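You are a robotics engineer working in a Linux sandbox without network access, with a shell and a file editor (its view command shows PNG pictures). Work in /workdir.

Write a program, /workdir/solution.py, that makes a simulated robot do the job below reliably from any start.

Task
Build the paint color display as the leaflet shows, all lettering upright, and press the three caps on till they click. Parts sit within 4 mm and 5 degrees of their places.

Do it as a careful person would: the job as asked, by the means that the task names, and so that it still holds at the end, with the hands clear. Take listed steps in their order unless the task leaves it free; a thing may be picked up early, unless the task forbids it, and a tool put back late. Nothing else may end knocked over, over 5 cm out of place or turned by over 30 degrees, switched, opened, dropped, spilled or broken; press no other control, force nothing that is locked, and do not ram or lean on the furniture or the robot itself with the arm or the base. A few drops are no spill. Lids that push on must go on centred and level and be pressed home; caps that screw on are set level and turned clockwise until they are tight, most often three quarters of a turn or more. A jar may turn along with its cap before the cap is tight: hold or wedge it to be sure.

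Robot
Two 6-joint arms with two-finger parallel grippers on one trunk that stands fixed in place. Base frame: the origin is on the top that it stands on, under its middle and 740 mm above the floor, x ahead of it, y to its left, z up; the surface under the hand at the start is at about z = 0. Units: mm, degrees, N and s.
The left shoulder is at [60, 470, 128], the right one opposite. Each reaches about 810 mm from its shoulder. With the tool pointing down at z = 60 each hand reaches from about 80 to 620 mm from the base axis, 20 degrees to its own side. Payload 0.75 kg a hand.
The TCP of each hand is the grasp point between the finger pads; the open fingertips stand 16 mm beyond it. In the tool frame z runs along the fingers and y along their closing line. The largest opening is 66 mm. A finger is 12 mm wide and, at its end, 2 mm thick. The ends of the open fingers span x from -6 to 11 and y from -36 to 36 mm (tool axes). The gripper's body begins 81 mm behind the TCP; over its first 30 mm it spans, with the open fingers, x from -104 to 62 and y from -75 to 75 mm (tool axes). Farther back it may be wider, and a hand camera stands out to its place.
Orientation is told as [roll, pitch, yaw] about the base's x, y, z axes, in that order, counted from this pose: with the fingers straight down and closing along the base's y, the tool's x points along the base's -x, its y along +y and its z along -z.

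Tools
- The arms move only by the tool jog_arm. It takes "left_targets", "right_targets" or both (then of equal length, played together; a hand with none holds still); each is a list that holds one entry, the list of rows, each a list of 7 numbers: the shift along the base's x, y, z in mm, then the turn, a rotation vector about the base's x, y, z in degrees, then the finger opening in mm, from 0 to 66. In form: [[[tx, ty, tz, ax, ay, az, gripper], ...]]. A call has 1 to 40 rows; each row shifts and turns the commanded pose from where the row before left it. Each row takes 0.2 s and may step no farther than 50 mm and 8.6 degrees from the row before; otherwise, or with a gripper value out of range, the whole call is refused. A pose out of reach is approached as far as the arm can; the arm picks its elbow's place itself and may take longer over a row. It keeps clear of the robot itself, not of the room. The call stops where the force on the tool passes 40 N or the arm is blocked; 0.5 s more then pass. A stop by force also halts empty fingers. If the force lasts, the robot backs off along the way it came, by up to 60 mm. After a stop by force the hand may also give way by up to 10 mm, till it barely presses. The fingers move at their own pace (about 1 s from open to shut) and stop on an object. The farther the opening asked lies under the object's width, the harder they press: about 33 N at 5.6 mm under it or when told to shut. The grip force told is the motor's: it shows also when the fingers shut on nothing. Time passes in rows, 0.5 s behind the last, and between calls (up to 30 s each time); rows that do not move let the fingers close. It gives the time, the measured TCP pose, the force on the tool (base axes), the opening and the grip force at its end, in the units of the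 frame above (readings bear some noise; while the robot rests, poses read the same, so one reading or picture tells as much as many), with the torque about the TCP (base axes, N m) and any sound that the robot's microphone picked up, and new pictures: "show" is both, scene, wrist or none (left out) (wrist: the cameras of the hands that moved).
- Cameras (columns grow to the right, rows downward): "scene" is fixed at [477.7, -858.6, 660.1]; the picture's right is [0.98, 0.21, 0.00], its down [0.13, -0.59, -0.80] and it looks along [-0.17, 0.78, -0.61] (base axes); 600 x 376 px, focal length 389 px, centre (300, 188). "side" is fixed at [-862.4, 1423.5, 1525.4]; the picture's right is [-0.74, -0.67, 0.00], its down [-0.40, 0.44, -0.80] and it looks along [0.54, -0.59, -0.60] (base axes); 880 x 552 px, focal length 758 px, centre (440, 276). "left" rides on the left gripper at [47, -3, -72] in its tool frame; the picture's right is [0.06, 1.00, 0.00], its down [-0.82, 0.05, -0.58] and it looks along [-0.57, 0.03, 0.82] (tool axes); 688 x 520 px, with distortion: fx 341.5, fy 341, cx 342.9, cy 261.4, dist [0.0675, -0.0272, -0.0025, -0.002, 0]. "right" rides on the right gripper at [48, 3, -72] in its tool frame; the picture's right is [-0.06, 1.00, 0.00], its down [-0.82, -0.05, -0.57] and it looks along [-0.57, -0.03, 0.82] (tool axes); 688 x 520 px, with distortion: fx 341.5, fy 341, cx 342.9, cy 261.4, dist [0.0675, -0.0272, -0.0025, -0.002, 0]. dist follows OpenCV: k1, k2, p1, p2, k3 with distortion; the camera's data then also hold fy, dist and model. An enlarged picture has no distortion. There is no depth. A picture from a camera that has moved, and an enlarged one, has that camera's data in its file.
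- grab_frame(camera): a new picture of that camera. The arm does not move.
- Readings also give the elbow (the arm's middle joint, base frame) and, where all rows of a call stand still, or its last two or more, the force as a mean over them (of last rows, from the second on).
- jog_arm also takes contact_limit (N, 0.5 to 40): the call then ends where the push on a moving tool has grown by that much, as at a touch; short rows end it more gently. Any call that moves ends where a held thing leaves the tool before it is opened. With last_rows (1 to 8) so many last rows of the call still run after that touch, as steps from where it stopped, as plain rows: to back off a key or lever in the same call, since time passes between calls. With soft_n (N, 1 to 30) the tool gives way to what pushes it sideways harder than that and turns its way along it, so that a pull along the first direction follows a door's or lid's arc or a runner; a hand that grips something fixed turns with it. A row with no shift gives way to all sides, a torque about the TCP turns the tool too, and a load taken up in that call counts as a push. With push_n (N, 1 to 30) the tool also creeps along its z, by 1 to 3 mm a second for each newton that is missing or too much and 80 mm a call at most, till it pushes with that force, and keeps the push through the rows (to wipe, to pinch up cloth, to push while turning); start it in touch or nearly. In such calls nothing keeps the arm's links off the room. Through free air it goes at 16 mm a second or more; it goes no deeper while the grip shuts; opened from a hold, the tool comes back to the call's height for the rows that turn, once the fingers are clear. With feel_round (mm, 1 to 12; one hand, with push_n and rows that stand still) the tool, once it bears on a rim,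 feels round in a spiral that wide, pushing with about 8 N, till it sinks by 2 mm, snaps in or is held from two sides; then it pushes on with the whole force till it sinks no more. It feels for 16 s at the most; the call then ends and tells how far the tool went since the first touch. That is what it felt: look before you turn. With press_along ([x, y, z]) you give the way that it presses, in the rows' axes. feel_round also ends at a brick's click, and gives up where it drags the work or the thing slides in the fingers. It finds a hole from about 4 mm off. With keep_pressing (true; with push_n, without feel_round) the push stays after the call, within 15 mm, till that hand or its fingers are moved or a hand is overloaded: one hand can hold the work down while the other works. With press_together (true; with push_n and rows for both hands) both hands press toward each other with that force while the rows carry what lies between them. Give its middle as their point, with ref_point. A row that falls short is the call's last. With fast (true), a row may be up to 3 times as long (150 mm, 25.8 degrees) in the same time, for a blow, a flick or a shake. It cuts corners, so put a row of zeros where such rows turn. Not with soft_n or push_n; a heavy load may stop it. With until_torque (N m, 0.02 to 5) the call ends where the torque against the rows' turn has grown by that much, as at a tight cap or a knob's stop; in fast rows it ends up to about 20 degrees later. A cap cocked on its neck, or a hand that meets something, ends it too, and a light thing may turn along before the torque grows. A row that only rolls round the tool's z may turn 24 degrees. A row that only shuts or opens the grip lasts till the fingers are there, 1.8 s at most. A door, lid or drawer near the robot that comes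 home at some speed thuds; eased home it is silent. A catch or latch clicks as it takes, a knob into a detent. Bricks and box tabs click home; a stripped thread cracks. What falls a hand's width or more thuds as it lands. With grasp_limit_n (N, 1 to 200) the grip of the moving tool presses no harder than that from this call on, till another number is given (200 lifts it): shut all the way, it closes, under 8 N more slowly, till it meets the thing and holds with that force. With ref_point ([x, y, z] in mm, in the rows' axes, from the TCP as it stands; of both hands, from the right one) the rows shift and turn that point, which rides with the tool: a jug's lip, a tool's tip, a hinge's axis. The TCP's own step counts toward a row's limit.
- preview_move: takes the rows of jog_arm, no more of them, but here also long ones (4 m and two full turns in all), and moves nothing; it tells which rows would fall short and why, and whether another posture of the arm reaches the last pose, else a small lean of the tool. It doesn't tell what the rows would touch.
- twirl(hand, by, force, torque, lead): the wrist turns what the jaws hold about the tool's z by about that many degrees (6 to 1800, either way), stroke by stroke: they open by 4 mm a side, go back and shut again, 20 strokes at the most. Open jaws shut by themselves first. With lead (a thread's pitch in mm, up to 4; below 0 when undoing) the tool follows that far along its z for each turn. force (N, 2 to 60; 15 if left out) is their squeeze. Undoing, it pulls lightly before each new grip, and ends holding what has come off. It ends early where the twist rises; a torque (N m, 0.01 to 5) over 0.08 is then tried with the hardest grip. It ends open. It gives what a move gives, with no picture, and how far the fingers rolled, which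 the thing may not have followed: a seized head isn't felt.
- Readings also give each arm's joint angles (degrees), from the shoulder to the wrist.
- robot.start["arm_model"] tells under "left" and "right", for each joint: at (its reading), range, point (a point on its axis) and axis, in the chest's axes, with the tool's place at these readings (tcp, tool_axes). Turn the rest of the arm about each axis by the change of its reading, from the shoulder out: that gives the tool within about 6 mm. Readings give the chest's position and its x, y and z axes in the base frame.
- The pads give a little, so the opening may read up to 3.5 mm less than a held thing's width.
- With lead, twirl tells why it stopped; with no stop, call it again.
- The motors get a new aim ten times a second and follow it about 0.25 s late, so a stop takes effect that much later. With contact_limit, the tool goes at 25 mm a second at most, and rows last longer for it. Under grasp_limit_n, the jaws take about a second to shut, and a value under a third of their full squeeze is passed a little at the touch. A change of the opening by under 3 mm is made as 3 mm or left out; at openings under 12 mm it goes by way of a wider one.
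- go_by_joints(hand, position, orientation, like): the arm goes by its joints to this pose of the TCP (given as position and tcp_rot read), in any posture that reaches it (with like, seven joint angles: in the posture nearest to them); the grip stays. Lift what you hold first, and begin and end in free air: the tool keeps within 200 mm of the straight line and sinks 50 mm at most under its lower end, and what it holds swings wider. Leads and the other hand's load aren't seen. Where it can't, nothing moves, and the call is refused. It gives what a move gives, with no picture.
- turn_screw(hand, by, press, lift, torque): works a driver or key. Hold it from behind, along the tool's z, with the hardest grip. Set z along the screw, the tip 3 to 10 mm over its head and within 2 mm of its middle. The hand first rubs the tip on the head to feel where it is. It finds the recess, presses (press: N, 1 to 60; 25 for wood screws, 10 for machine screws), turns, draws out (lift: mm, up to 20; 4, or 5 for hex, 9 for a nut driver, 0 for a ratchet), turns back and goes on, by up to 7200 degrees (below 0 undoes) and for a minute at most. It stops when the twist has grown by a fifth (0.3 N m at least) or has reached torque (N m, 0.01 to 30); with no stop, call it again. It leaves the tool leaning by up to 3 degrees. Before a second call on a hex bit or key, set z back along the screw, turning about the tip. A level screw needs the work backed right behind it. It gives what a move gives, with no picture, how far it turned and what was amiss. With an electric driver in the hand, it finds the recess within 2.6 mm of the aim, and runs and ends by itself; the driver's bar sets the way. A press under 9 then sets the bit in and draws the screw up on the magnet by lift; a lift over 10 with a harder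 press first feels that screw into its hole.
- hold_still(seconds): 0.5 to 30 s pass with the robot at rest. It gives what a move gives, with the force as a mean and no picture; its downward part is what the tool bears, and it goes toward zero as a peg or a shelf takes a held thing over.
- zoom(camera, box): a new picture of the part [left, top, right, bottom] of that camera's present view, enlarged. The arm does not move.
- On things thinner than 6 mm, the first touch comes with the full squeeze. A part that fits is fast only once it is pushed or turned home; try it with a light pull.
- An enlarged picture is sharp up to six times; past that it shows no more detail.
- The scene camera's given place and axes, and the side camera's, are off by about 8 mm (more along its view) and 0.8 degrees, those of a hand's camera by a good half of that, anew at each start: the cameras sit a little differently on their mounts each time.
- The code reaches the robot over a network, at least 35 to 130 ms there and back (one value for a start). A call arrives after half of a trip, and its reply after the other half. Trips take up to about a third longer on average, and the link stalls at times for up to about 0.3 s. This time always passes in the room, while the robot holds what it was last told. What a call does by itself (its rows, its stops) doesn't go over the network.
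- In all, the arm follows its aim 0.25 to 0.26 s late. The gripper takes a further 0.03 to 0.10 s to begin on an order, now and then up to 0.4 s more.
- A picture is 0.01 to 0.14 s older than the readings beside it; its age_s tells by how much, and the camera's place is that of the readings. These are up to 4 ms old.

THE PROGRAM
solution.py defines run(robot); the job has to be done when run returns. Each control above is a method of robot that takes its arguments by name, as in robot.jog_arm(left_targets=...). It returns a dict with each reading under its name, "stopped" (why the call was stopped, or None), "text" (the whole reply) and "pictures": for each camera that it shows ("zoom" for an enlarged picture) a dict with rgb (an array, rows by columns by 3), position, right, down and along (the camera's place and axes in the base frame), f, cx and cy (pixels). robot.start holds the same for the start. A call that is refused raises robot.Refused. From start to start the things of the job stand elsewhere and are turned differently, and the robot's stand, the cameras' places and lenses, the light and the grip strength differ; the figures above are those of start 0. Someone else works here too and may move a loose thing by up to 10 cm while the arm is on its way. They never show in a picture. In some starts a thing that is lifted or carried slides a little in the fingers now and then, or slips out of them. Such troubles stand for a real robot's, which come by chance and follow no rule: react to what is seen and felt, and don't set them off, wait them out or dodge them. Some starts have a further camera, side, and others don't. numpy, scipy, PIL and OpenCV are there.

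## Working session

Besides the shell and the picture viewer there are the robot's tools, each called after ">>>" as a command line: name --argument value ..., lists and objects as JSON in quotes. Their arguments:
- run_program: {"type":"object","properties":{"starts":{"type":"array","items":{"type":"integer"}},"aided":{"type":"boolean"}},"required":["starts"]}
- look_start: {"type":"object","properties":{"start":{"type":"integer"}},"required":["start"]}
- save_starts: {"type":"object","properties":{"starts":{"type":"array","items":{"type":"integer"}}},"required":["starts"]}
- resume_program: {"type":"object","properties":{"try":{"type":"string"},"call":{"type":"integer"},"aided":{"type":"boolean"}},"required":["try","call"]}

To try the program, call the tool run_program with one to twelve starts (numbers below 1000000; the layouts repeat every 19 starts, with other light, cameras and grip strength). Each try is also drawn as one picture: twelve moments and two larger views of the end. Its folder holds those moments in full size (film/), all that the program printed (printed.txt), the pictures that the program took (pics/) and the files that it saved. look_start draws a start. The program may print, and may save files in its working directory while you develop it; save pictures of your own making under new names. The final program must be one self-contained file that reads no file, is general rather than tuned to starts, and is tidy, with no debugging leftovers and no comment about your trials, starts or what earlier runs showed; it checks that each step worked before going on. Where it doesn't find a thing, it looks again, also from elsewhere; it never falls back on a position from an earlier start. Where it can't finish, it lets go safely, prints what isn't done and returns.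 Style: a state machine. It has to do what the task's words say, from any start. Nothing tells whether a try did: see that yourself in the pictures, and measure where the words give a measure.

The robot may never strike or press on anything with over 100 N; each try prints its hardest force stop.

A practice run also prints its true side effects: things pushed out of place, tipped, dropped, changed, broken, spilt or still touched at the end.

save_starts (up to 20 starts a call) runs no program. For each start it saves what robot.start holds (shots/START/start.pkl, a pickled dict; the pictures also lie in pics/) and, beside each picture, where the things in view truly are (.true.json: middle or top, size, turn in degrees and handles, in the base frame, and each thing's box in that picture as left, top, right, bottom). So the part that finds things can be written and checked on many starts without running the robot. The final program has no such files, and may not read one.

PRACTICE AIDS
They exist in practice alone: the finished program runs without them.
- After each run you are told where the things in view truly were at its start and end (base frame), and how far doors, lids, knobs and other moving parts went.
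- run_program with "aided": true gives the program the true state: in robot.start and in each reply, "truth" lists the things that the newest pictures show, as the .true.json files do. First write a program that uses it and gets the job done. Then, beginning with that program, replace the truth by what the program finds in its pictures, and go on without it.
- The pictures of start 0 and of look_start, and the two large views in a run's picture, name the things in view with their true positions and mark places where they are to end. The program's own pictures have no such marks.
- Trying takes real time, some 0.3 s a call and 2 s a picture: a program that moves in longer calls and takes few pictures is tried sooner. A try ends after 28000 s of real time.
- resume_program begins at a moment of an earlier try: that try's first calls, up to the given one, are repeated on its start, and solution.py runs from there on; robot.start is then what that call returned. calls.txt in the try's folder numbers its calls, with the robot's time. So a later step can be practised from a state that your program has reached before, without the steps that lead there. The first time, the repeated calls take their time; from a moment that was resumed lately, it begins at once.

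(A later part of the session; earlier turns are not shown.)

```bash
cd /workdir; cat src/57_eyes.py src/60_motion.py
```

```text
# ---------------------------------------------------------------------------- keeping track of the things

class Eyes:
    """Takes pictures and feeds what they show to the belief."""

    def __init__(self, robot, belief):
        self.robot, self.belief = robot, belief
        self.frames = {camera: View(camera, robot.start["pictures"][camera]) for camera in belief.camera}
        self.tables = {camera: [] for camera in belief.camera}
        self.fronts = {thing: 0.0 for thing in belief.things if thing.kind in ("plinth", "holder")}
        self.unread = set()    # lying parts whose upper edge is not known yet
        self.trust = collections.defaultdict(float)    # a thing's best fit, less its later absences
        for view in self.frames.values():
            self._note_table(view)

    def _note_table(self, view):
        tint = table_tint(self.belief, view)
        if tint is not None:
            self.tables[view.camera].append(tint)

    def _scan(self, view):
        tints = self.tables[view.camera] or sum(self.tables.values(), [])
        return Scan(self.belief, view, np.median(tints, 0))

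    def wide(self, camera, calibrating=False):
        view = View(camera, self.robot.grab_frame(camera=camera)["pictures"][camera])
        if calibrating:
            self._note_table(view)
        scan = self._scan(view)
        if camera in HANDS and self.belief.opening[camera] > OPEN - 0.5:
            self.track(scan, self.belief.fingers[camera])
        return scan

    def close(self, camera, points, margin):
        """An enlarged view of some points with `margin` mm round them; None if they are out of view."""
        frame = self.frames[camera]
        points = apply(inv(self.belief.where(self.belief.camera[camera])), points)
        pixels = frame.pixels(points)
        if points[:, 2].min() < 30 or not frame.read(frame.valid, pixels).any():
            return None
        pixels = np.clip(pixels, 0, frame.size)
        extent = np.ptp(pixels, axis=0) + 2 * margin * frame.f / points[:, 2].min()
        size = frame.size * np.clip((extent / frame.size).max(), 1 / 6, 1)
        corner = np.clip((pixels.min(0) + pixels.max(0) - size) / 2, 0, frame.size - size)
        box = [int(value) for value in (*corner, *(corner + size))]
        return self._scan(View(camera, self.robot.zoom(camera=camera, box=box)["pictures"]["zoom"]))

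    @staticmethod
    def _started(scan, thing, seen, slack=0.0):
        """A fit that starts from a pose which the colours suggest, and has to agree with them."""
        fit = Fit(scan, thing, slack)
        fit.run(inv(scan.eye) @ seen)
        fit.filled, fit.shown = scan.fill(thing, scan.eye @ fit.pose)
        if fit.filled < 0.72 or fit.shown < 0.5 or fit.surprise > 5:
            fit.support = 0.0
        return fit

    def _from_colours(self, scan, thing, slack=0.0):
        return [self._started(scan, thing, self._nearest_twin(thing, seen), slack)
                for _, seen, _ in scan.candidates(thing)]

    def _nearest_twin(self, thing, T):
        """Of the poses in which a thing looks as in T, the one nearest to its believed pose."""
        believed = self.belief.where(thing)
        if thing.kind == "cap":
            return pose(believed[:3, :3], T[:3, 3])
        return min((T @ turn(axis * np.pi) for axis in (0 * X, X, Y, Z)), key=lambda twin: apart(twin, believed)[1])

    def track(self, scan, thing, slack=None):
        """Refines the pose of a known thing; says whether it was seen, or None if out of sight.

        With slack, a poor fit gives way to a clearly better one that far off.
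        """
        fit = Fit(scan, thing)
        vagueness = fit.vagueness()
        if vagueness is None:
            return None
        fit.run()
        if vagueness > 8 and thing.kind != "fingers" and thing.parent is None:
            fit = max(self._from_colours(scan, thing) + [self._started(scan, thing, scan.eye @ fit.pose)],
                      key=lambda fit: fit.merit)
        if fit.surprise > 5:
            fit.support = 0.0
        if slack is not None and fit.support < 0.75:
            loose = Fit(scan, thing, slack)
            loose.run()
            rivals = [self._started(scan, thing, scan.eye @ loose.pose, slack)]
            rivals += self._from_colours(scan, thing, slack) if thing.parent is None else []
            rival = max(rivals, key=lambda fit: fit.merit)
            if rival.support > max(fit.support + 0.13, 0.58) and (
                    rival.filled > scan.fill(thing, scan.eye @ fit.pose)[0] - 0.02):
                fit = rival
        if fit.support < (0.72 if thing.kind == "fingers" else 0.48):
            return False
        fit.accept()
        self.trust[thing] = max(self.trust[thing], fit.support)
        return True

    def review(self, scan, thing):
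        """Tracks a thing that may have been shoved on the table or have slid in the fingers."""
        if thing.parent in HANDS:
            return self.track(scan, thing, in_own_axes(spread([6, 0.3, 6], [0.5, 10, 0.5]), thing.local))
        if thing.parent is None:
            shoved = spread([45, 45, 0.3], [0.1, 0.1, 25]) + RESTING.get(thing.kind, LEVEL) * np.diag([0, 0, 1, 1, 1, 0])
            return self.track(scan, thing, in_own_axes(shoved, thing.local))
        return self.track(scan, thing)

    def find_among(self, scan, thing, places):
        """Finds a part near one of some poses in its parent's frame; the first is the likeliest."""
        belief, best = self.belief, (0.45, None, thing.local)
        for place in places:
            filled, shown = scan.fill(thing, belief.where(thing.parent) @ place)
            if filled > 0.7 and shown > 0.3:
                thing.local = place
                fit = Fit(scan, thing, spread([0.3, 0.3, 2.0], [0.5, 1.5, 0.5]))
                worth = fit.run() + 0.06 * (place is places[0])
                say('among', round(place[2, 3] - places[0][2, 3]), np.round([filled, shown, fit.support], 2))
                if worth > best[0] and fit.surprise < 5 and fit.posterior[2, 2] < 0.8:
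                    best = (worth, fit, place)
        _, fit, thing.local = best
        if fit:
            fit.accept()
        return bool(fit)

    def settle(self, thing):
        """Takes in that a small part with nothing else under it rests flat on the table."""
        T = thing.local
        axis = abs(T[2, :3]).argmax()
        rested = pose(rot(np.cross(T[:3, axis] * np.sign(T[2, axis]), Z)) @ T[:3, :3],
                      [*T[:2, 3], thing.shape.size[axis] / 2])
        if thing.shape.boxes.at(rested).gap(self.belief.thing_boxes([thing])) > 1 and apart(T, rested)[1] < 9 * DEG:
            self.belief.constrain(thing, None, rested, in_own_axes(LEVEL, rested))

    def _best_find(self, scan, thing, near=None):
        """The best fit of a thing anywhere in a view or near a point, and its pose at rest."""
        best = (0.0, None, None)
        leaflet = self.belief.thing_boxes([other for other in self.belief.things if other.kind != "leaflet"])
        candidates = scan.candidates(thing)
        if thing.kind in ("plinth", "holder", "post"):
            candidates += [(overlap, about_face(seen), about_face(rested)) for overlap, seen, rested in candidates]
        for overlap, seen, rested in candidates:
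            if near is not None and np.linalg.norm(rested[:3, 3] - near[0]) > near[1]:
                continue
            self._rest(thing, rested)
            fit = self._started(scan, thing, seen)
            small = thing.kind in SOLITARY
            if small and thing.shape.boxes.at(scan.eye @ fit.pose).gap(leaflet) < 0:
                continue
            if fit.support > (0.42 if small else 0.6) and fit.shown > (0.75 if small else 0.6):
                best = max(best, (fit.support + overlap, fit, thing.local), key=lambda entry: entry[0])
        thing.known = False
        return best[1:]

    def _rest(self, thing, T):
        self.belief.put(thing, None, T, in_own_axes(RESTING.get(thing.kind, LEVEL), T))

    def discover(self, scan, thing):
        """Searches a wide view for a thing that is unknown or in doubt.

        A small one has to stand an enlarged look as well.
        """
        belief = self.belief
        before = thing.local, thing.known, belief.P.copy()
        fit, rested = self._best_find(scan, thing)
        if fit and thing.kind in SOLITARY:
            closer = self.close(scan.view.camera, apply(scan.eye @ fit.pose, thing.shape.skin[0]), 25)
            fit, rested = self._best_find(closer, thing, (rested[:3, 3], 40)) if closer else (None, None)
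        if not fit or before[1] and fit.support < self.trust[thing] + 0.08:
            thing.local, thing.known, belief.P = before
            return False
        self._rest(thing, rested)
        fit.accept()
        self.trust[thing] = fit.support
        self.unread.discard(thing)
        if thing.kind in LETTERED and rested[2, 2] < 0.5:
            self.unread.add(thing)
        for content in belief.things:
            content.known |= content.parent is thing
        return True

    def _check_front(self, scan, fixture):
        """Turns a fixture round if its slots and contents fit better that way, over all views."""
        parts, hits = [thing for thing in self.belief.things if fixture in (thing, thing.parent)], []
        for _ in range(2):
            fits = [Fit(scan, part) for part in parts]
            hits.append(sum((fit.run() - 0.35) * fit.count for fit in fits))
            self.belief.turn_round(fixture, HALF_TURN)
        self.fronts[fixture] += hits[0] - hits[1]
        if self.fronts[fixture] < 0:
            self.fronts[fixture] *= -1
            self.belief.turn_round(fixture, HALF_TURN)

    def read_upright(self, scan, thing):
        """Puts right which edge of a lettered part is the upper one, if the lettering shows."""
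        verdict = scan.lettering(thing)
        if verdict:
            self.unread.discard(thing)
        if verdict < 0:
            self.belief.turn_round(thing, turn(Y * np.pi))

    def study(self, camera, calibrating=False):
        """Tracks the known things in a wide view and searches it for the others.

        Gives the scan and the things that should have shown in it but did not.
        """
        scan, things = self.wide(camera, calibrating), self.belief.things
        for fixture, evidence in self.fronts.items():
            if fixture.known and evidence < 150:
                self._check_front(scan, fixture)
        waiting = [thing for thing in things if thing.known and thing.parent not in HANDS]
        waiting = [thing for thing in waiting if thing.kind == "rail" or self.track(scan, thing) is False]
        unseen = [thing for thing in waiting if self.review(scan, thing) is False]
        for thing in unseen:
            self.trust[thing] -= 0.05
        for thing in things:
            doubted = thing in unseen and thing.kind in SOLITARY and self.trust[thing] < 0.55
            if thing.parent is None and (doubted or not thing.known) and self.discover(scan, thing) and doubted:
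                unseen.remove(thing)
        return scan, unseen
# ---------------------------------------------------------------------------- moving the arms

class Arms:
    """Moves the arms along paths of joint readings.

    Friction holds each joint short of its aim, so the aim leads by an amount that depends on
    the way the joint turns.  The amounts are trimmed as the arm is seen to move.
    """

    def __init__(self, robot, belief):
        self.robot, self.belief = robot, belief
        self.reading = robot.start
        self.aim = dict(belief.joints)
        self.anchored = dict.fromkeys(HANDS, False)
        self.way = {hand: np.zeros(6, int) for hand in HANDS}
        self.trim = {hand: np.zeros((2, 6)) for hand in HANDS}
        self.grip = dict.fromkeys(HANDS, OPEN)
        self.heard = ""

    def _take(self, reply):
        self.reading = reply
        self.heard += str(reply.get("heard") or "")
        for hand in HANDS:
            self.belief.take_joints(hand, read_joints(reply, hand))
            self.belief.opening[hand] = reply[hand + "_gripper_width"]

    def _lead(self, hand, q, way):
        """How far the aim has to lie beyond each joint for it to turn up (1) or down (0)."""
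        reach = UPPER_ARM * np.sin(q[1] + BEND) + FOREARM * np.sin(q[1] + q[2])
        leads = np.array([[-0.13, -0.0056 * (reach - 70), -0.55, -0.13, -0.16, -0.2],
                          [0.15, -0.002 * (reach - 300), -0.03, 0.18, 0.14, 0.2]]) * DEG
        return (leads + self.trim[hand])[way, np.arange(6)]

    def _play(self, hand, aims, **options):
        """Sends aims as rows; raises a Setback if the robot does not go through with them."""
        rows, T = [], forward(hand, self.aim[hand])
        for aim in aims:
            before, T = T, forward(hand, aim)
            step, spin = T[:3, 3] - before[:3, 3], unrot(T[:3, :3] @ before[:3, :3].T) / DEG
            parts = int(max(np.linalg.norm(step) / 49, np.linalg.norm(spin) / 8.5)) + 1
            rows += [[*(step / parts).tolist(), *(spin / parts).tolist(), float(self.grip[hand])]] * parts
        for first in range(0, len(rows), 40):
            self._take(self.robot.jog_arm(**{hand + "_targets": [rows[first:first + 40]]}, **options))
            trouble = self.reading["stopped"] or next((key for key in self.reading if "out of reach" in key), None)
            if trouble:
                self.aim[hand], self.anchored[hand] = self.belief.joints[hand], False
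                raise Setback(f"the {hand} arm stopped: {trouble}")
        self.aim[hand] = aims[-1]

    def anchor(self, hand):
        """Makes the robot's commanded pose known, by giving it outright.  For free air."""
        if self.anchored[hand]:
            return
        aim = self.belief.joints[hand] + self._lead(hand, self.belief.joints[hand], np.ones(6, int)) / 2
        T = forward(hand, aim)
        R = T[:3, :3] @ DOWN
        angles = np.degrees([np.arctan2(R[2, 1], R[2, 2]), -np.arcsin(R[2, 0]), np.arctan2(R[1, 0], R[0, 0])])
        try:
            self._take(self.robot.go_by_joints(hand=hand, position=T[:3, 3].tolist(), orientation=angles.tolist(),
                                               like=list(self.reading[hand + "_joint angles"])))
        except self.robot.Refused:
            return
        self.aim[hand], self.anchored[hand] = aim, True

    def _aims(self, hand, path, here):
        """The aims for a path; a joint that turns round first gets time to take up its slack."""
        aims, way = [], self.way[hand]
        for q in path:
            turned = np.where(abs(q - here) > 1e-4, q > here, way).astype(int)
            if not aims and (turned != way).any():
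                aims += [here + 0.85 * self._lead(hand, here, turned) + 0.15 * self._lead(hand, here, way)] * 2
            way, here = turned, q
            aims.append(q + self._lead(hand, q, way))
        self.way[hand] = way
        return aims + aims[-1:] * 2

    def follow(self, hand, path, free=True):
        """Goes through joint readings, one for each row.  In free air the leads are trimmed."""
        start = self.belief.joints[hand]
        self._play(hand, self._aims(hand, path, start))
        if free and self.anchored[hand]:
            late = path[-1] - path[len(path) * 3 // 4 - 1] if len(path) > 1 else path[-1] - start
            clear = (abs(late) > 0.25 * DEG) & ((late > 0) == self.way[hand])
            short = np.clip(path[-1] - self.belief.joints[hand], -0.5 * DEG, 0.5 * DEG)
            self.trim[hand][self.way[hand], np.arange(6)] += 0.25 * short * clear

    def sweep(self, hand, corners, pace):
        """Goes straight in the joints from corner to corner, by at most `pace` mm a row."""
        path, here = [], self.belief.joints[hand]
        for corner in corners:
            shares = np.linspace(0, 1, 9)
            poses = [forward(hand, here + s * (corner - here)) for s in shares]
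            far, turned = np.max([apart(a, b) for a, b in zip(poses, poses[1:])], 0) * 8
            count = int(1.3 * max(far / pace, turned / (8 * DEG))) + 2
            t = np.arange(1, count + 1) / count
            path += [here + s * (corner - here) for s in t - 0.3 * np.sin(2 * np.pi * t) / (2 * np.pi)] + [corner]
            here = corner
        self.follow(hand, path[:-1])

    def line(self, hand, start, goal, pace):
        """The joint readings along a straight line of the tool."""
        step, spin = goal[:3, 3] - start[:3, 3], unrot(start[:3, :3].T @ goal[:3, :3])
        count = int(max(np.linalg.norm(step) / pace, np.linalg.norm(spin) / (0.4 * pace * DEG))) + 1
        path = [self.belief.joints_for(hand, pose(start[:3, :3] @ rot(spin * s), start[:3, 3] + step * s))
                for s in np.arange(1, count + 1) / count]
        if min(joint_room(q) for q in path) < -4 * DEG:
            raise Setback(f"the {hand} arm cannot reach that far")
        return path

    def slide(self, hand, goal, pace=8.0, free=True):
        self.follow(hand, self.line(hand, self.belief.tool(hand), goal, pace), free)

    def _nudge(self, hand, change, extra=0.0):
        """Turns some joints a little; the aims of the others go to where friction holds them."""
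        here = self.belief.joints[hand]
        self.way[hand] = np.where(change == 0, self.way[hand], change > 0).astype(int)
        middle = (self._lead(hand, here, np.zeros(6, int)) + self._lead(hand, here, np.ones(6, int))) / 2
        aim = here + np.where(change == 0, middle, change + self._lead(hand, here, self.way[hand]) + extra)
        self._play(hand, [(aim + self.aim[hand]) / 2, aim, aim])

    def relax(self, hand):
        self._nudge(hand, np.zeros(6))

    def _swung(self, hand, points, height):
        """The joint readings, with the shoulder turned till the tool's points are at a height."""
        q = self.belief.joints[hand].copy()
        for _ in range(3):
            _, _, tool, axes, pivots = self.belief.true_links(hand, q)
            middle = apply(tool, points).mean(0)
            q[1] += (height - middle[2]) / np.cross(axes[1], middle - pivots[1])[2]
        return q

    def swing(self, hand, points, height):
        """Raises or lowers points of the tool by the shoulder alone, which keeps them in line."""
        self._nudge(hand, self._swung(hand, points, height) - self.belief.joints[hand])

    def align(self, hand, goal, points, within, tries=8):
        """Corrects the other joints till a swing brings the tool's points onto the goal's.

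        The joints move by jerks, so the wrist's, with their short levers, do most of it.
        """
        wanted, extra, level = apply(goal, points), np.zeros(6), apply(self.belief.tool(hand), points)[:, 2].mean()
        for attempt in range(tries + 1):
            _, _, tool, axes, pivots = self.belief.true_links(hand, self._swung(hand, points, wanted[:, 2].mean()))
            at = apply(tool, points)
            miss = np.linalg.norm((wanted - at) * [1, 1, 0.5], axis=1).max()
            tilt = unrot(goal[:3, :3] @ tool[:3, :3].T)
            if (miss < within and np.linalg.norm(tilt) < 1.2 * DEG) or attempt == tries:
                return miss
            J = np.cross(axes[:, None], at - pivots[:, None]).reshape(6, -1).T / np.sqrt(len(points))
            J, error = np.vstack([J, 25 * axes.T]), np.r_[(wanted - at).ravel() / np.sqrt(len(points)), 25 * tilt]
            lever = np.linalg.norm(J, axis=0) * [1, 0, 1, 1, 1, 1]
            best = (np.inf, None)
            for chosen in itertools.product((False, True), repeat=5):
                moving = np.array([chosen[0], True, *chosen[1:]])
                change = np.zeros(6)
                change[moving] = np.linalg.solve(J[:, moving].T @ J[:, moving] + 100 * np.eye(moving.sum()),
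                                                 J[:, moving].T @ error)
                cost = ((J @ change - error) ** 2).sum() + ((0.07 * DEG * lever[moving]) ** 2).sum()
                if any(chosen) and cost < best[0]:
                    best = (cost, change)
            change, before = best[1], self.belief.joints[hand]
            change[1] = self._keep_height(hand, points, change, level)
            extra *= np.sign(extra) == np.sign(change)
            self._nudge(hand, change, extra)
            extra += np.clip(0.6 * (before + change - self.belief.joints[hand]), -0.1 * DEG, 0.1 * DEG) * (change != 0)

    def _keep_height(self, hand, points, change, level):
        """The shoulder's turn that keeps the points near a level while the other joints change."""
        _, _, tool, axes, pivots = self.belief.true_links(hand)
        middle = apply(tool, points).mean(0)
        rise = np.cross(axes, middle - pivots)[:, 2]
        gained = middle[2] - level + rise @ change - rise[1] * change[1]
        return 0.0 if -2 < gained < 3 else -gained / rise[1]

    def push(self, hand, force):
        """Presses straight down for a few seconds."""
        self._play(hand, [self.aim[hand]] * 14, push_n=force, press_along=[0, 0, -1])
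        self.aim[hand], self.anchored[hand] = self.belief.joints[hand], False

    def set_grip(self, hand, opening):
        """Opens or shuts the fingers and returns the opening that they come to."""
        self.grip[hand] = opening
        self._play(hand, [self.aim[hand]] * 2)
        return self.belief.opening[hand]
```

```bash
cd /workdir; cat src/70_space.py src/75_planning.py
```

```text
# ---------------------------------------------------------------------------- free space

HAZE = Boxes.of((0, 720, -640, 640, 0, 185), (560, 720, -640, 640, 0, 280))


class Space:
    """What one arm must keep clear of, with the thing that it holds.

    Until the table has been surveyed, the gripper stays above all that may stand on it.
    """

    def __init__(self, belief, hand, without=(), other_arm=True, more=()):
        self.belief, self.hand = belief, hand
        held = [thing for thing in belief.things if thing.parent == hand]
        self.load = Boxes.join(thing.shape.boxes.at(thing.local) for thing in held if thing not in without)
        self.solids = Boxes.join([belief.thing_boxes([*held, *without]), MAST, ARM_FEET, ROOM, *more]
                                 + ([belief.arm_boxes(OTHER[hand]).grown(4)] if other_arm else []))
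        self.haze = Boxes.of() if belief.surveyed else HAZE

    def clearance(self, q, opening, finger_bonus=0.0):
        upper, fore, tool = self.belief.true_links(self.hand, q)[:3]
        upper, palm = UPPER_BOX.at(upper), Boxes.join([PALM, self.load]).at(tool)
        fingers = finger_boxes(opening).at(tool)
        return min(Boxes.join([upper, FORE_BOX.at(fore), palm]).gap(self.solids),
                   fingers.gap(self.solids) + finger_bonus,
                   Boxes.join([palm, fingers]).gap(Boxes.join([upper, self.haze])))

    def cost(self, T, opening):
        """How awkward a pose of the tool is to work in; infinite if it is barred."""
        q = self.belief.joints_for(self.hand, T)
        if strain(q) == np.inf:
            return np.inf
        clearance = self.clearance(q, opening, finger_bonus=5.0)
        return np.inf if clearance < 4.5 else strain(q) + 1.5 * (max(13 - clearance, 0) / 8) ** 2

    def _free(self, a, b, opening, margins, grace):
        """Whether the straight way in the joints is clear; the margin grows away from its ends."""
        length = abs(b - a) @ [550, 550, 450, 220, 250, 120] + 1e-6
        way = 0.0
        while way < length:
            margin = min(margins[0], margins[1] + 0.1 * max(way - grace, 0),
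                         margins[2] + 0.1 * max(length - way - grace, 0))
            spare = self.clearance(a + (b - a) * way / length, opening) - margin
            if spare < 0:
                return False
            way += max(spare + 0.7 * margin, 6.0)
        return True

    def route(self, goal, opening, thorough=True):
        """Corners of a clear way to the goal's joint readings: A* over ever more sampled poses."""
        belief, hand, rng = self.belief, self.hand, np.random.default_rng(0)
        start = belief.joints[hand]
        nodes = [start, goal]
        for q, back, up in itertools.product((start, goal), (0, 35, 70), (0, 30, 70, 150)):
            nodes.append(belief.joints_for(hand, shift(Z * up) @ belief.tool(hand, q) @ shift(Z * -back)))
        nodes += [q - np.eye(6)[1] * lift * DEG for q in (start, goal) for lift in (8, 20)]
        for extra, widest, grace in ((12, 16, 25), (60, 15, 90), (160, 9, 200))[:2 + thorough]:
            for share in rng.uniform(-0.1, 1.1, extra):
                nodes.append(start + share * (goal - start) + rng.normal([0, -20, 0, 0, 0, 0], 22) * DEG)
            for q in (start, goal) * (extra // 6):
                nodes.append(belief.joints_for(hand, shift(rng.normal([0, 0, 25], 35)) @ belief.tool(hand, q)))
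            nodes = nodes[:2] + [q for q in nodes[2:] if joint_room(q) > 0 and self.clearance(q, opening) > 10]
            margins = [self.clearance(q, opening) - 1.5 for q in nodes]
            queue, closed = [(0.0, 0.0, [0])], set()
            while queue:
                _, cost, path = heapq.heappop(queue)
                last = path[-1]
                if last in closed or last and not self._free(nodes[path[-2]], nodes[last], opening,
                                                             (widest, margins[path[-2]], margins[last]), grace):
                    continue
                if last == 1:
                    return [nodes[k] for k in path[1:]]
                closed.add(last)
                for k in set(range(len(nodes))) - closed:
                    way = cost + 0.15 + np.linalg.norm(nodes[k] - nodes[last])
                    heapq.heappush(queue, (way + np.linalg.norm(nodes[k] - goal), way, path + [k]))
        raise Setback(f"no clear way for the {hand} arm")
# ---------------------------------------------------------------------------- grips, seats and plans

PAD, FINGERTIP = shift([2.5, 0, 8]), shift([2.5, 0, 16])
SPARE, BACK = 14.0, 70.0    # the opening beyond a part's width, and the length of the approach

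Grip = collections.namedtuple("Grip", "tool width cost")    # the tool's pose in the part's frame
Hold = collections.namedtuple("Hold", "cost hand grip skew spare", defaults=[np.eye(4), SPARE])
Plan = collections.namedtuple("Plan", "cost thing first way place second")

# Where room is short, the hand comes askew, off centre or less wide open; the grip puts that right.
SQUEEZES = ([(PAD @ turn(axis * angle * DEG) @ inv(PAD), SPARE) for axis in (X, Z) for angle in (-12, 12)]
            + [(shift(Y * 4), SPARE), (shift(Y * -4), SPARE), (np.eye(4), 7.0)])


@functools.lru_cache(None)
def grips(kind):
    """The ways to hold a kind of part."""
    def family(faces, width, lengthwise, heights, pitches, cost=0.0):
        return [Grip(face @ flip @ shift([x, 0, z]) @ turn(Y * pitch * DEG) @ pose(DOWN) @ inv(PAD), width,
                     cost + (pitch / 60) ** 2 + 0.5 * (x / 40) ** 2 + 0.1 * k)
                for face in faces for flip in (np.eye(4), HALF_TURN) for x in lengthwise
                for k, z in enumerate(heights) for pitch in pitches]

    upright, flat = [np.eye(4)], [FLAT, inv(FLAT)]
    families = {
        "post": lambda: (family(upright, 22, [0], [POST_TOP - 18, POST_TOP - 45], range(-90, 91, 15))
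                         + family([turn(Z * 90 * DEG)], 24, [0], [POST_TOP - 18, POST_TOP - 45],
                                  range(-90, 91, 15), 0.3)),
        "slat": lambda: (family(upright, 10, [-30, -20, -10, 0, 10, 20, 30], [3, 7], range(-60, 61, 12))
                         + family(flat, 32, [-30, -15, 0, 15, 30], [5, 7], range(-30, 31, 15), 1.0)),
        "sign": lambda: (family(upright, 8, [-40, -20, 0, 20, 40], [6], range(-45, 46, 15))
                         + family(upright, 8, [50, 55], [7, 10], range(55, 76, 5), -1.0)
                         + family(upright, 8, [-50, -55], [7, 10], range(-75, -54, 5), -1.0)
                         + family(flat, 32, [-40, -20, 0, 20, 40], [5.5, 7], range(-30, 31, 15), 1.0)),
        "rail": lambda: family(upright, 28, [-60, -40, -20, 0, 20, 40, 60], [4, 6.5], range(-45, 46, 15)),
        "cap": lambda: family([turn(Z * yaw * DEG) for yaw in range(0, 180, 20)], 23, [0], [0, 2], range(-45, 46, 15))}
    return [grip for grip in families[kind]() if PALM.at(grip.tool).gap(SHAPES[kind].boxes) > 5]


class Seat:
    """A part's place in the plinth's frame.

    `entry` is the height above it at which the part meets its guides, `clear` the height at
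    which it is free of all that stands round it, and `tips` are its points that have to go in.
    """

    def __init__(self, name, kind, place, entry, tips, posts=(), clear=None):
        self.name, self.kind, self.place, self.entry, self.posts = name, kind, shift(place), entry, posts
        self.tips, self.clear = np.array(tips, float), entry if clear is None else clear
        self.play = 4.0 if kind == "sign" else 8.0    # how far the fingers open to let go
        self.hover = np.array([0, -12.0 * (kind == "sign"), self.clear + 15])    # where the part is measured
        self.thing = None

    def turns(self):
        return [turn(Z * yaw * DEG) for yaw in range(0, 360, 30 if self.kind == "cap" else 180)]

    def pose(self, belief, plinth):
        """The place on the table, shifted and turned to suit the tops of the posts that guide it."""
        T = self.place
        if self.posts:
            tops = np.array([apply(belief.relative(seat.thing, plinth)[0], Z * POST_TOP) for seat in self.posts])
            span = tops[-1] - tops[0]
            T = pose(rot(Z * np.arctan2(span[1], span[0])), [*tops.mean(0)[:2], T[2, 3]])
        return belief.where(plinth) @ T


def leaflet_steps():
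    """The seats in the leaflet's order.  Seen from the sign's side, the left bay is at -x."""
    top = PLINTH_TOP + POST_BODY
    posts = [Seat("post", "post", (k * POST_PITCH, POST_ROW, PLINTH_TOP - POST_FOOT), TENON,
                  [(-9, 0, -88), (9, 0, -88)]) for k in (-1, 0, 1)]
    rows = (("red", "black"), ("orange", "blue"), ("yellow", "green"), ("white", "pink"))
    slats = [Seat(colour, "slat", ((bay - 0.5) * POST_PITCH, POST_ROW, PLINTH_TOP + 16 + 32 * row),
                  POST_BODY - 32 * row, [(-44, 0, -16), (44, 0, -16)], posts[bay:bay + 2], POST_BODY + PIN - 32 * row)
             for row, colours in enumerate(rows) for bay, colour in enumerate(colours)]
    rail = Seat("rail", "rail", (0, POST_ROW, top + 6), PIN, [(-100, 0, -6), (100, 0, -6)], posts)
    caps = [Seat("cap", "cap", (post.place[0, 3], POST_ROW, top + 23.5), PIN - 12, [(0, 0, -11.5)], [post])
            for post in posts]
    sign = Seat("sign", "sign", (0, SLOT_ROW, PLINTH_TOP - SLOT_DEPTH + 16), SLOT_DEPTH, [(-60, 0, -16), (60, 0, -16)])
    return posts + slats + [rail] + caps + [sign]


class Planner:
    """Chooses hand and grip for a part, and a way from hand to hand where one grip will not do."""

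    def __init__(self, belief, plinth, thing, more=(), without=(), failed=()):
        self.belief, self.plinth, self.thing, self.failed = belief, plinth, thing, failed
        self.spaces = {hand: Space(belief, hand, [thing, *without], other_arm=False, more=more) for hand in HANDS}

    @staticmethod
    def _alike(hold, other):
        far, turned = apart(hold.grip.tool, other.grip.tool)
        return hold.hand == other.hand and far < 15 and turned < 20 * DEG

    def _sorted(self, holds):
        """The possible holds, best first; those like one that has failed count as worse."""
        holds = [hold._replace(cost=hold.cost + sum(self._alike(hold, other) for other in self.failed))
                 for hold in holds if hold.cost < np.inf]
        return sorted(holds, key=lambda hold: hold.cost)

    def _standing(self, hold, T):
        """The cost of picking up or setting down the part at the pose T."""
        space, tool, opening = self.spaces[hold.hand], T @ hold.grip.tool @ hold.skew, hold.grip.width + hold.spare
        cost = space.cost(tool, opening) if tool[2, 2] < 0.1 else np.inf
        for other in (tool @ shift(Z * -BACK / 2), tool @ shift(Z * -BACK), shift(Z * 40) @ tool):
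            cost = cost if cost == np.inf else max(cost, space.cost(other, opening))
        return 0.6 * cost

    def picks(self):
        """The holds with which the part can be taken, best first; its present one if it is held."""
        thing = self.thing
        if thing.parent in HANDS:
            return [Hold(0.0, thing.parent, Grip(inv(thing.local), self.belief.opening[thing.parent] + 1.5, 0.0))]
        T = self.belief.where(thing)

        def rated(holds):
            return self._sorted(hold._replace(cost=hold.cost + self._standing(hold, T)) for hold in holds)

        plain = [Hold(0.3 * grip.cost, hand, grip) for hand in HANDS for grip in grips(thing.kind)]
        holds = rated(plain)
        if (not holds or holds[0].cost > 1.8) and thing.parent is None:
            holds += rated(Hold(hold.cost + 1.0, hold.hand, hold.grip, *squeeze) for hold in plain for squeeze in SQUEEZES)
        return sorted(holds, key=lambda hold: hold.cost)

    def placing(self, seat, hand, grip):
        """The cost of seating the part with a hold, its best turn there, and the height to let go at."""
        best, space, T = (np.inf, None, None), self.spaces[hand], seat.pose(self.belief, self.plinth)
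        for spin in seat.turns():
            tool = T @ spin @ grip.tool
            cost = max(strain(inverse(hand, shift(Z * height) @ tool)) for height in (seat.entry, seat.clear + 15))
            heights = np.linspace(seat.entry - 20, 0, int(seat.entry // 8)) if seat.kind == "slat" else [0.0]
            for height in heights if cost < best[0] else []:
                here = space.cost(shift(Z * height) @ tool, grip.width + seat.play - 2)
                if here == np.inf:
                    break
                total = cost + 0.5 * here + height / 50 + 0.7 * grip.cost
                best = min(best, (total, spin, height), key=lambda entry: entry[0])
        return best

    def _placings(self, seat):
        return self._sorted(Hold(self.placing(seat, hand, grip)[0], hand, grip)
                            for hand in HANDS for grip in grips(seat.kind))

    def pressing(self, spot, depth):
        """The best hand and pose for pressing a spot down with the shut fingertips."""
        best = (np.inf, None, None)
        for hand, yaw, pitch in itertools.product(HANDS, range(0, 360, 15), (0, 15, 30, 45)):
            tool = pose(rot(Z * yaw * DEG) @ rot(Y * pitch * DEG) @ DOWN, spot) @ inv(FINGERTIP)
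            cost = max(self.spaces[hand].cost(shift(Z * height) @ tool, 0.0) for height in (25, 0, -depth))
            best = min(best, (cost + pitch / 40, hand, tool), key=lambda entry: entry[0])
        if best[0] == np.inf:
            raise Setback(f"no way to press on the {self.thing.name}")
        return best[1:]

    def _spots(self, grip):
        """Poses at which the part, as a grip holds it, could rest on the table with room round it."""
        rng, solids, spots = np.random.default_rng(0), self.spaces["left"].solids, []
        solids = Boxes(*(field[solids.centre[:, 2] > 0] for field in (solids.centre, solids.axes, solids.half)))
        shape = self.thing.shape
        rest = (shift(Z * shape.size[2] / 2) if abs(grip.tool[2, 1]) < 0.7 else
                shift(Z * shape.size[1] / 2) @ (FLAT if grip.tool[1, 2] < 0 else inv(FLAT)))
        for x, y, yaw in rng.uniform([70, -380, 0], [540, 380, 2 * np.pi], (900, 3)):
            T = pose(rot(Z * yaw), [x, y, 0]) @ rest
            if shape.boxes.at(T).gap(solids) > 22:
                spots.append(T)
        return spots

    @staticmethod
    def _airy_places():
        rng = np.random.default_rng(0)
        return [pose(rot(Z * rng.uniform(0, 2 * np.pi)) @ rot(rng.normal(0, [0.7, 0.5, 0])),
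                     rng.uniform([150, -130, 150], [450, 130, 330])) for _ in range(500)]

    def _ranked(self, firsts, seconds, places, suits):
        """Pairs of holds with a place, in the order of their costs as far as the postures tell them."""
        tables = [np.array([[hold.cost + 0.6 * strain(inverse(hold.hand, T @ hold.grip.tool)) for T in places]
                            for hold in holds]).reshape(len(holds), len(places)) for holds in (firsts, seconds)]
        barred = np.array([[0 if suits(a, b) else np.inf for b in seconds] for a in firsts])
        costs = tables[0][:, None] + tables[1][None] + barred.reshape(len(firsts), len(seconds), 1)
        for index in np.argsort(costs, None)[:20000]:
            i, j, k = np.unravel_index(index, costs.shape)
            if costs[i, j, k] < np.inf:
                yield costs[i, j, k], i, j, k

    def _best(self, way, firsts, seconds, places, suits, cost_of):
        best, looked = Plan(np.inf, self.thing, None, way, None, None), 0
        for bound, i, j, k in self._ranked(firsts, seconds, places, suits):
            looked += best.cost < np.inf
            if bound > best.cost or looked > 300:
                break
            cost = firsts[i].cost + seconds[j].cost + cost_of(i, j, k)
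            if cost < best.cost:
                best = Plan(cost, self.thing, firsts[i], way, places[k], seconds[j])
        return best

    def by_table(self, firsts, seconds):
        """The best way to set the part down so that it can be taken with one of the second holds."""
        spots = self._spots(firsts[0].grip)
        down = functools.lru_cache(None)(lambda i, k: self._standing(Hold(*firsts[i][:3]), spots[k]))
        up = functools.lru_cache(None)(lambda j, k: self._standing(seconds[j], spots[k]))
        return self._best("table", firsts, seconds, spots, lambda a, b: True, lambda i, j, k: down(i, k) + up(j, k))

    @staticmethod
    def _share(first, second):
        """Whether two hands can hold a part at once."""
        return first.hand != second.hand and all(
            gripper_boxes(first.grip.width + SPARE).at(first.grip.tool @ shift(Z * -a)).gap(
                gripper_boxes(second.grip.width + SPARE).at(second.grip.tool @ shift(Z * -b))) > 7
            for a, b in ((0, 0), (0, 30), (30, 0)))

    def by_air(self, firsts, seconds):
        """The best way to pass the part from hand to hand."""
        places = self._airy_places()

        @functools.lru_cache(None)
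        def held(second, index, k):
            hand, grip = (seconds if second else firsts)[index][1:3]
            tool = places[k] @ grip.tool
            costs = [self.spaces[hand].cost(tool @ shift(Z * -back), OPEN) for back in (0, BACK)]
            return 0.6 * max(costs), self.belief.joints_for(hand, tool)

        def cost_of(i, j, k):
            (first, qa), (second, qb) = held(False, i, k), held(True, j, k)
            if first + second == np.inf:
                return np.inf
            arms = [self.belief.arm_boxes(hold.hand, q, hold.grip.width) for hold, q in ((firsts[i], qa), (seconds[j], qb))]
            return first + second if arms[0].gap(arms[1]) > 7 else np.inf

        return self._best("air", firsts, seconds, places, self._share, cost_of)

    def _varied(self, holds, count):
        """The best holds of each hand, leaving out near twins."""
        chosen = []
        for hold in holds:
            same = [other for other in chosen if other.hand == hold.hand]
            if len(same) < count and not any(self._alike(hold, other) for other in same):
                chosen.append(hold)
        return chosen

    def aside(self, picks):
        """The best plan that puts the part down where it is in nobody's way."""
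        if not picks:
            return Plan(np.inf, self.thing, None, "table", None, None)
        return self.by_table(self._varied(picks, 12), [Hold(0.0, hand, grip) for hand in HANDS
                                                       for grip in grips(self.thing.kind) if grip.cost in (0.0, 1.0)])

    def plan(self, seat):
        """The best plan that brings the part to its seat."""
        picks = self.picks()
        best = Plan(np.inf, self.thing, None, "seat", None, None)
        for hold in picks:
            if hold.cost < best.cost:
                cost = hold.cost + self.placing(seat, hold.hand, hold.grip)[0]
                best = min(best, best._replace(cost=cost, first=hold), key=lambda plan: plan.cost)
        if best.cost > 3.0 and picks:
            firsts, seconds = self._varied(picks, 24), self._varied(self._placings(seat), 12)
            detours = [(self.by_air, 2.5)] + ([] if seat.kind == "post" else [(self.by_table, 1.5)])
            for search, extra in detours:
                plan = search(firsts, seconds)
                best = min(best, plan._replace(cost=plan.cost + extra), key=lambda plan: plan.cost)
        return best
```

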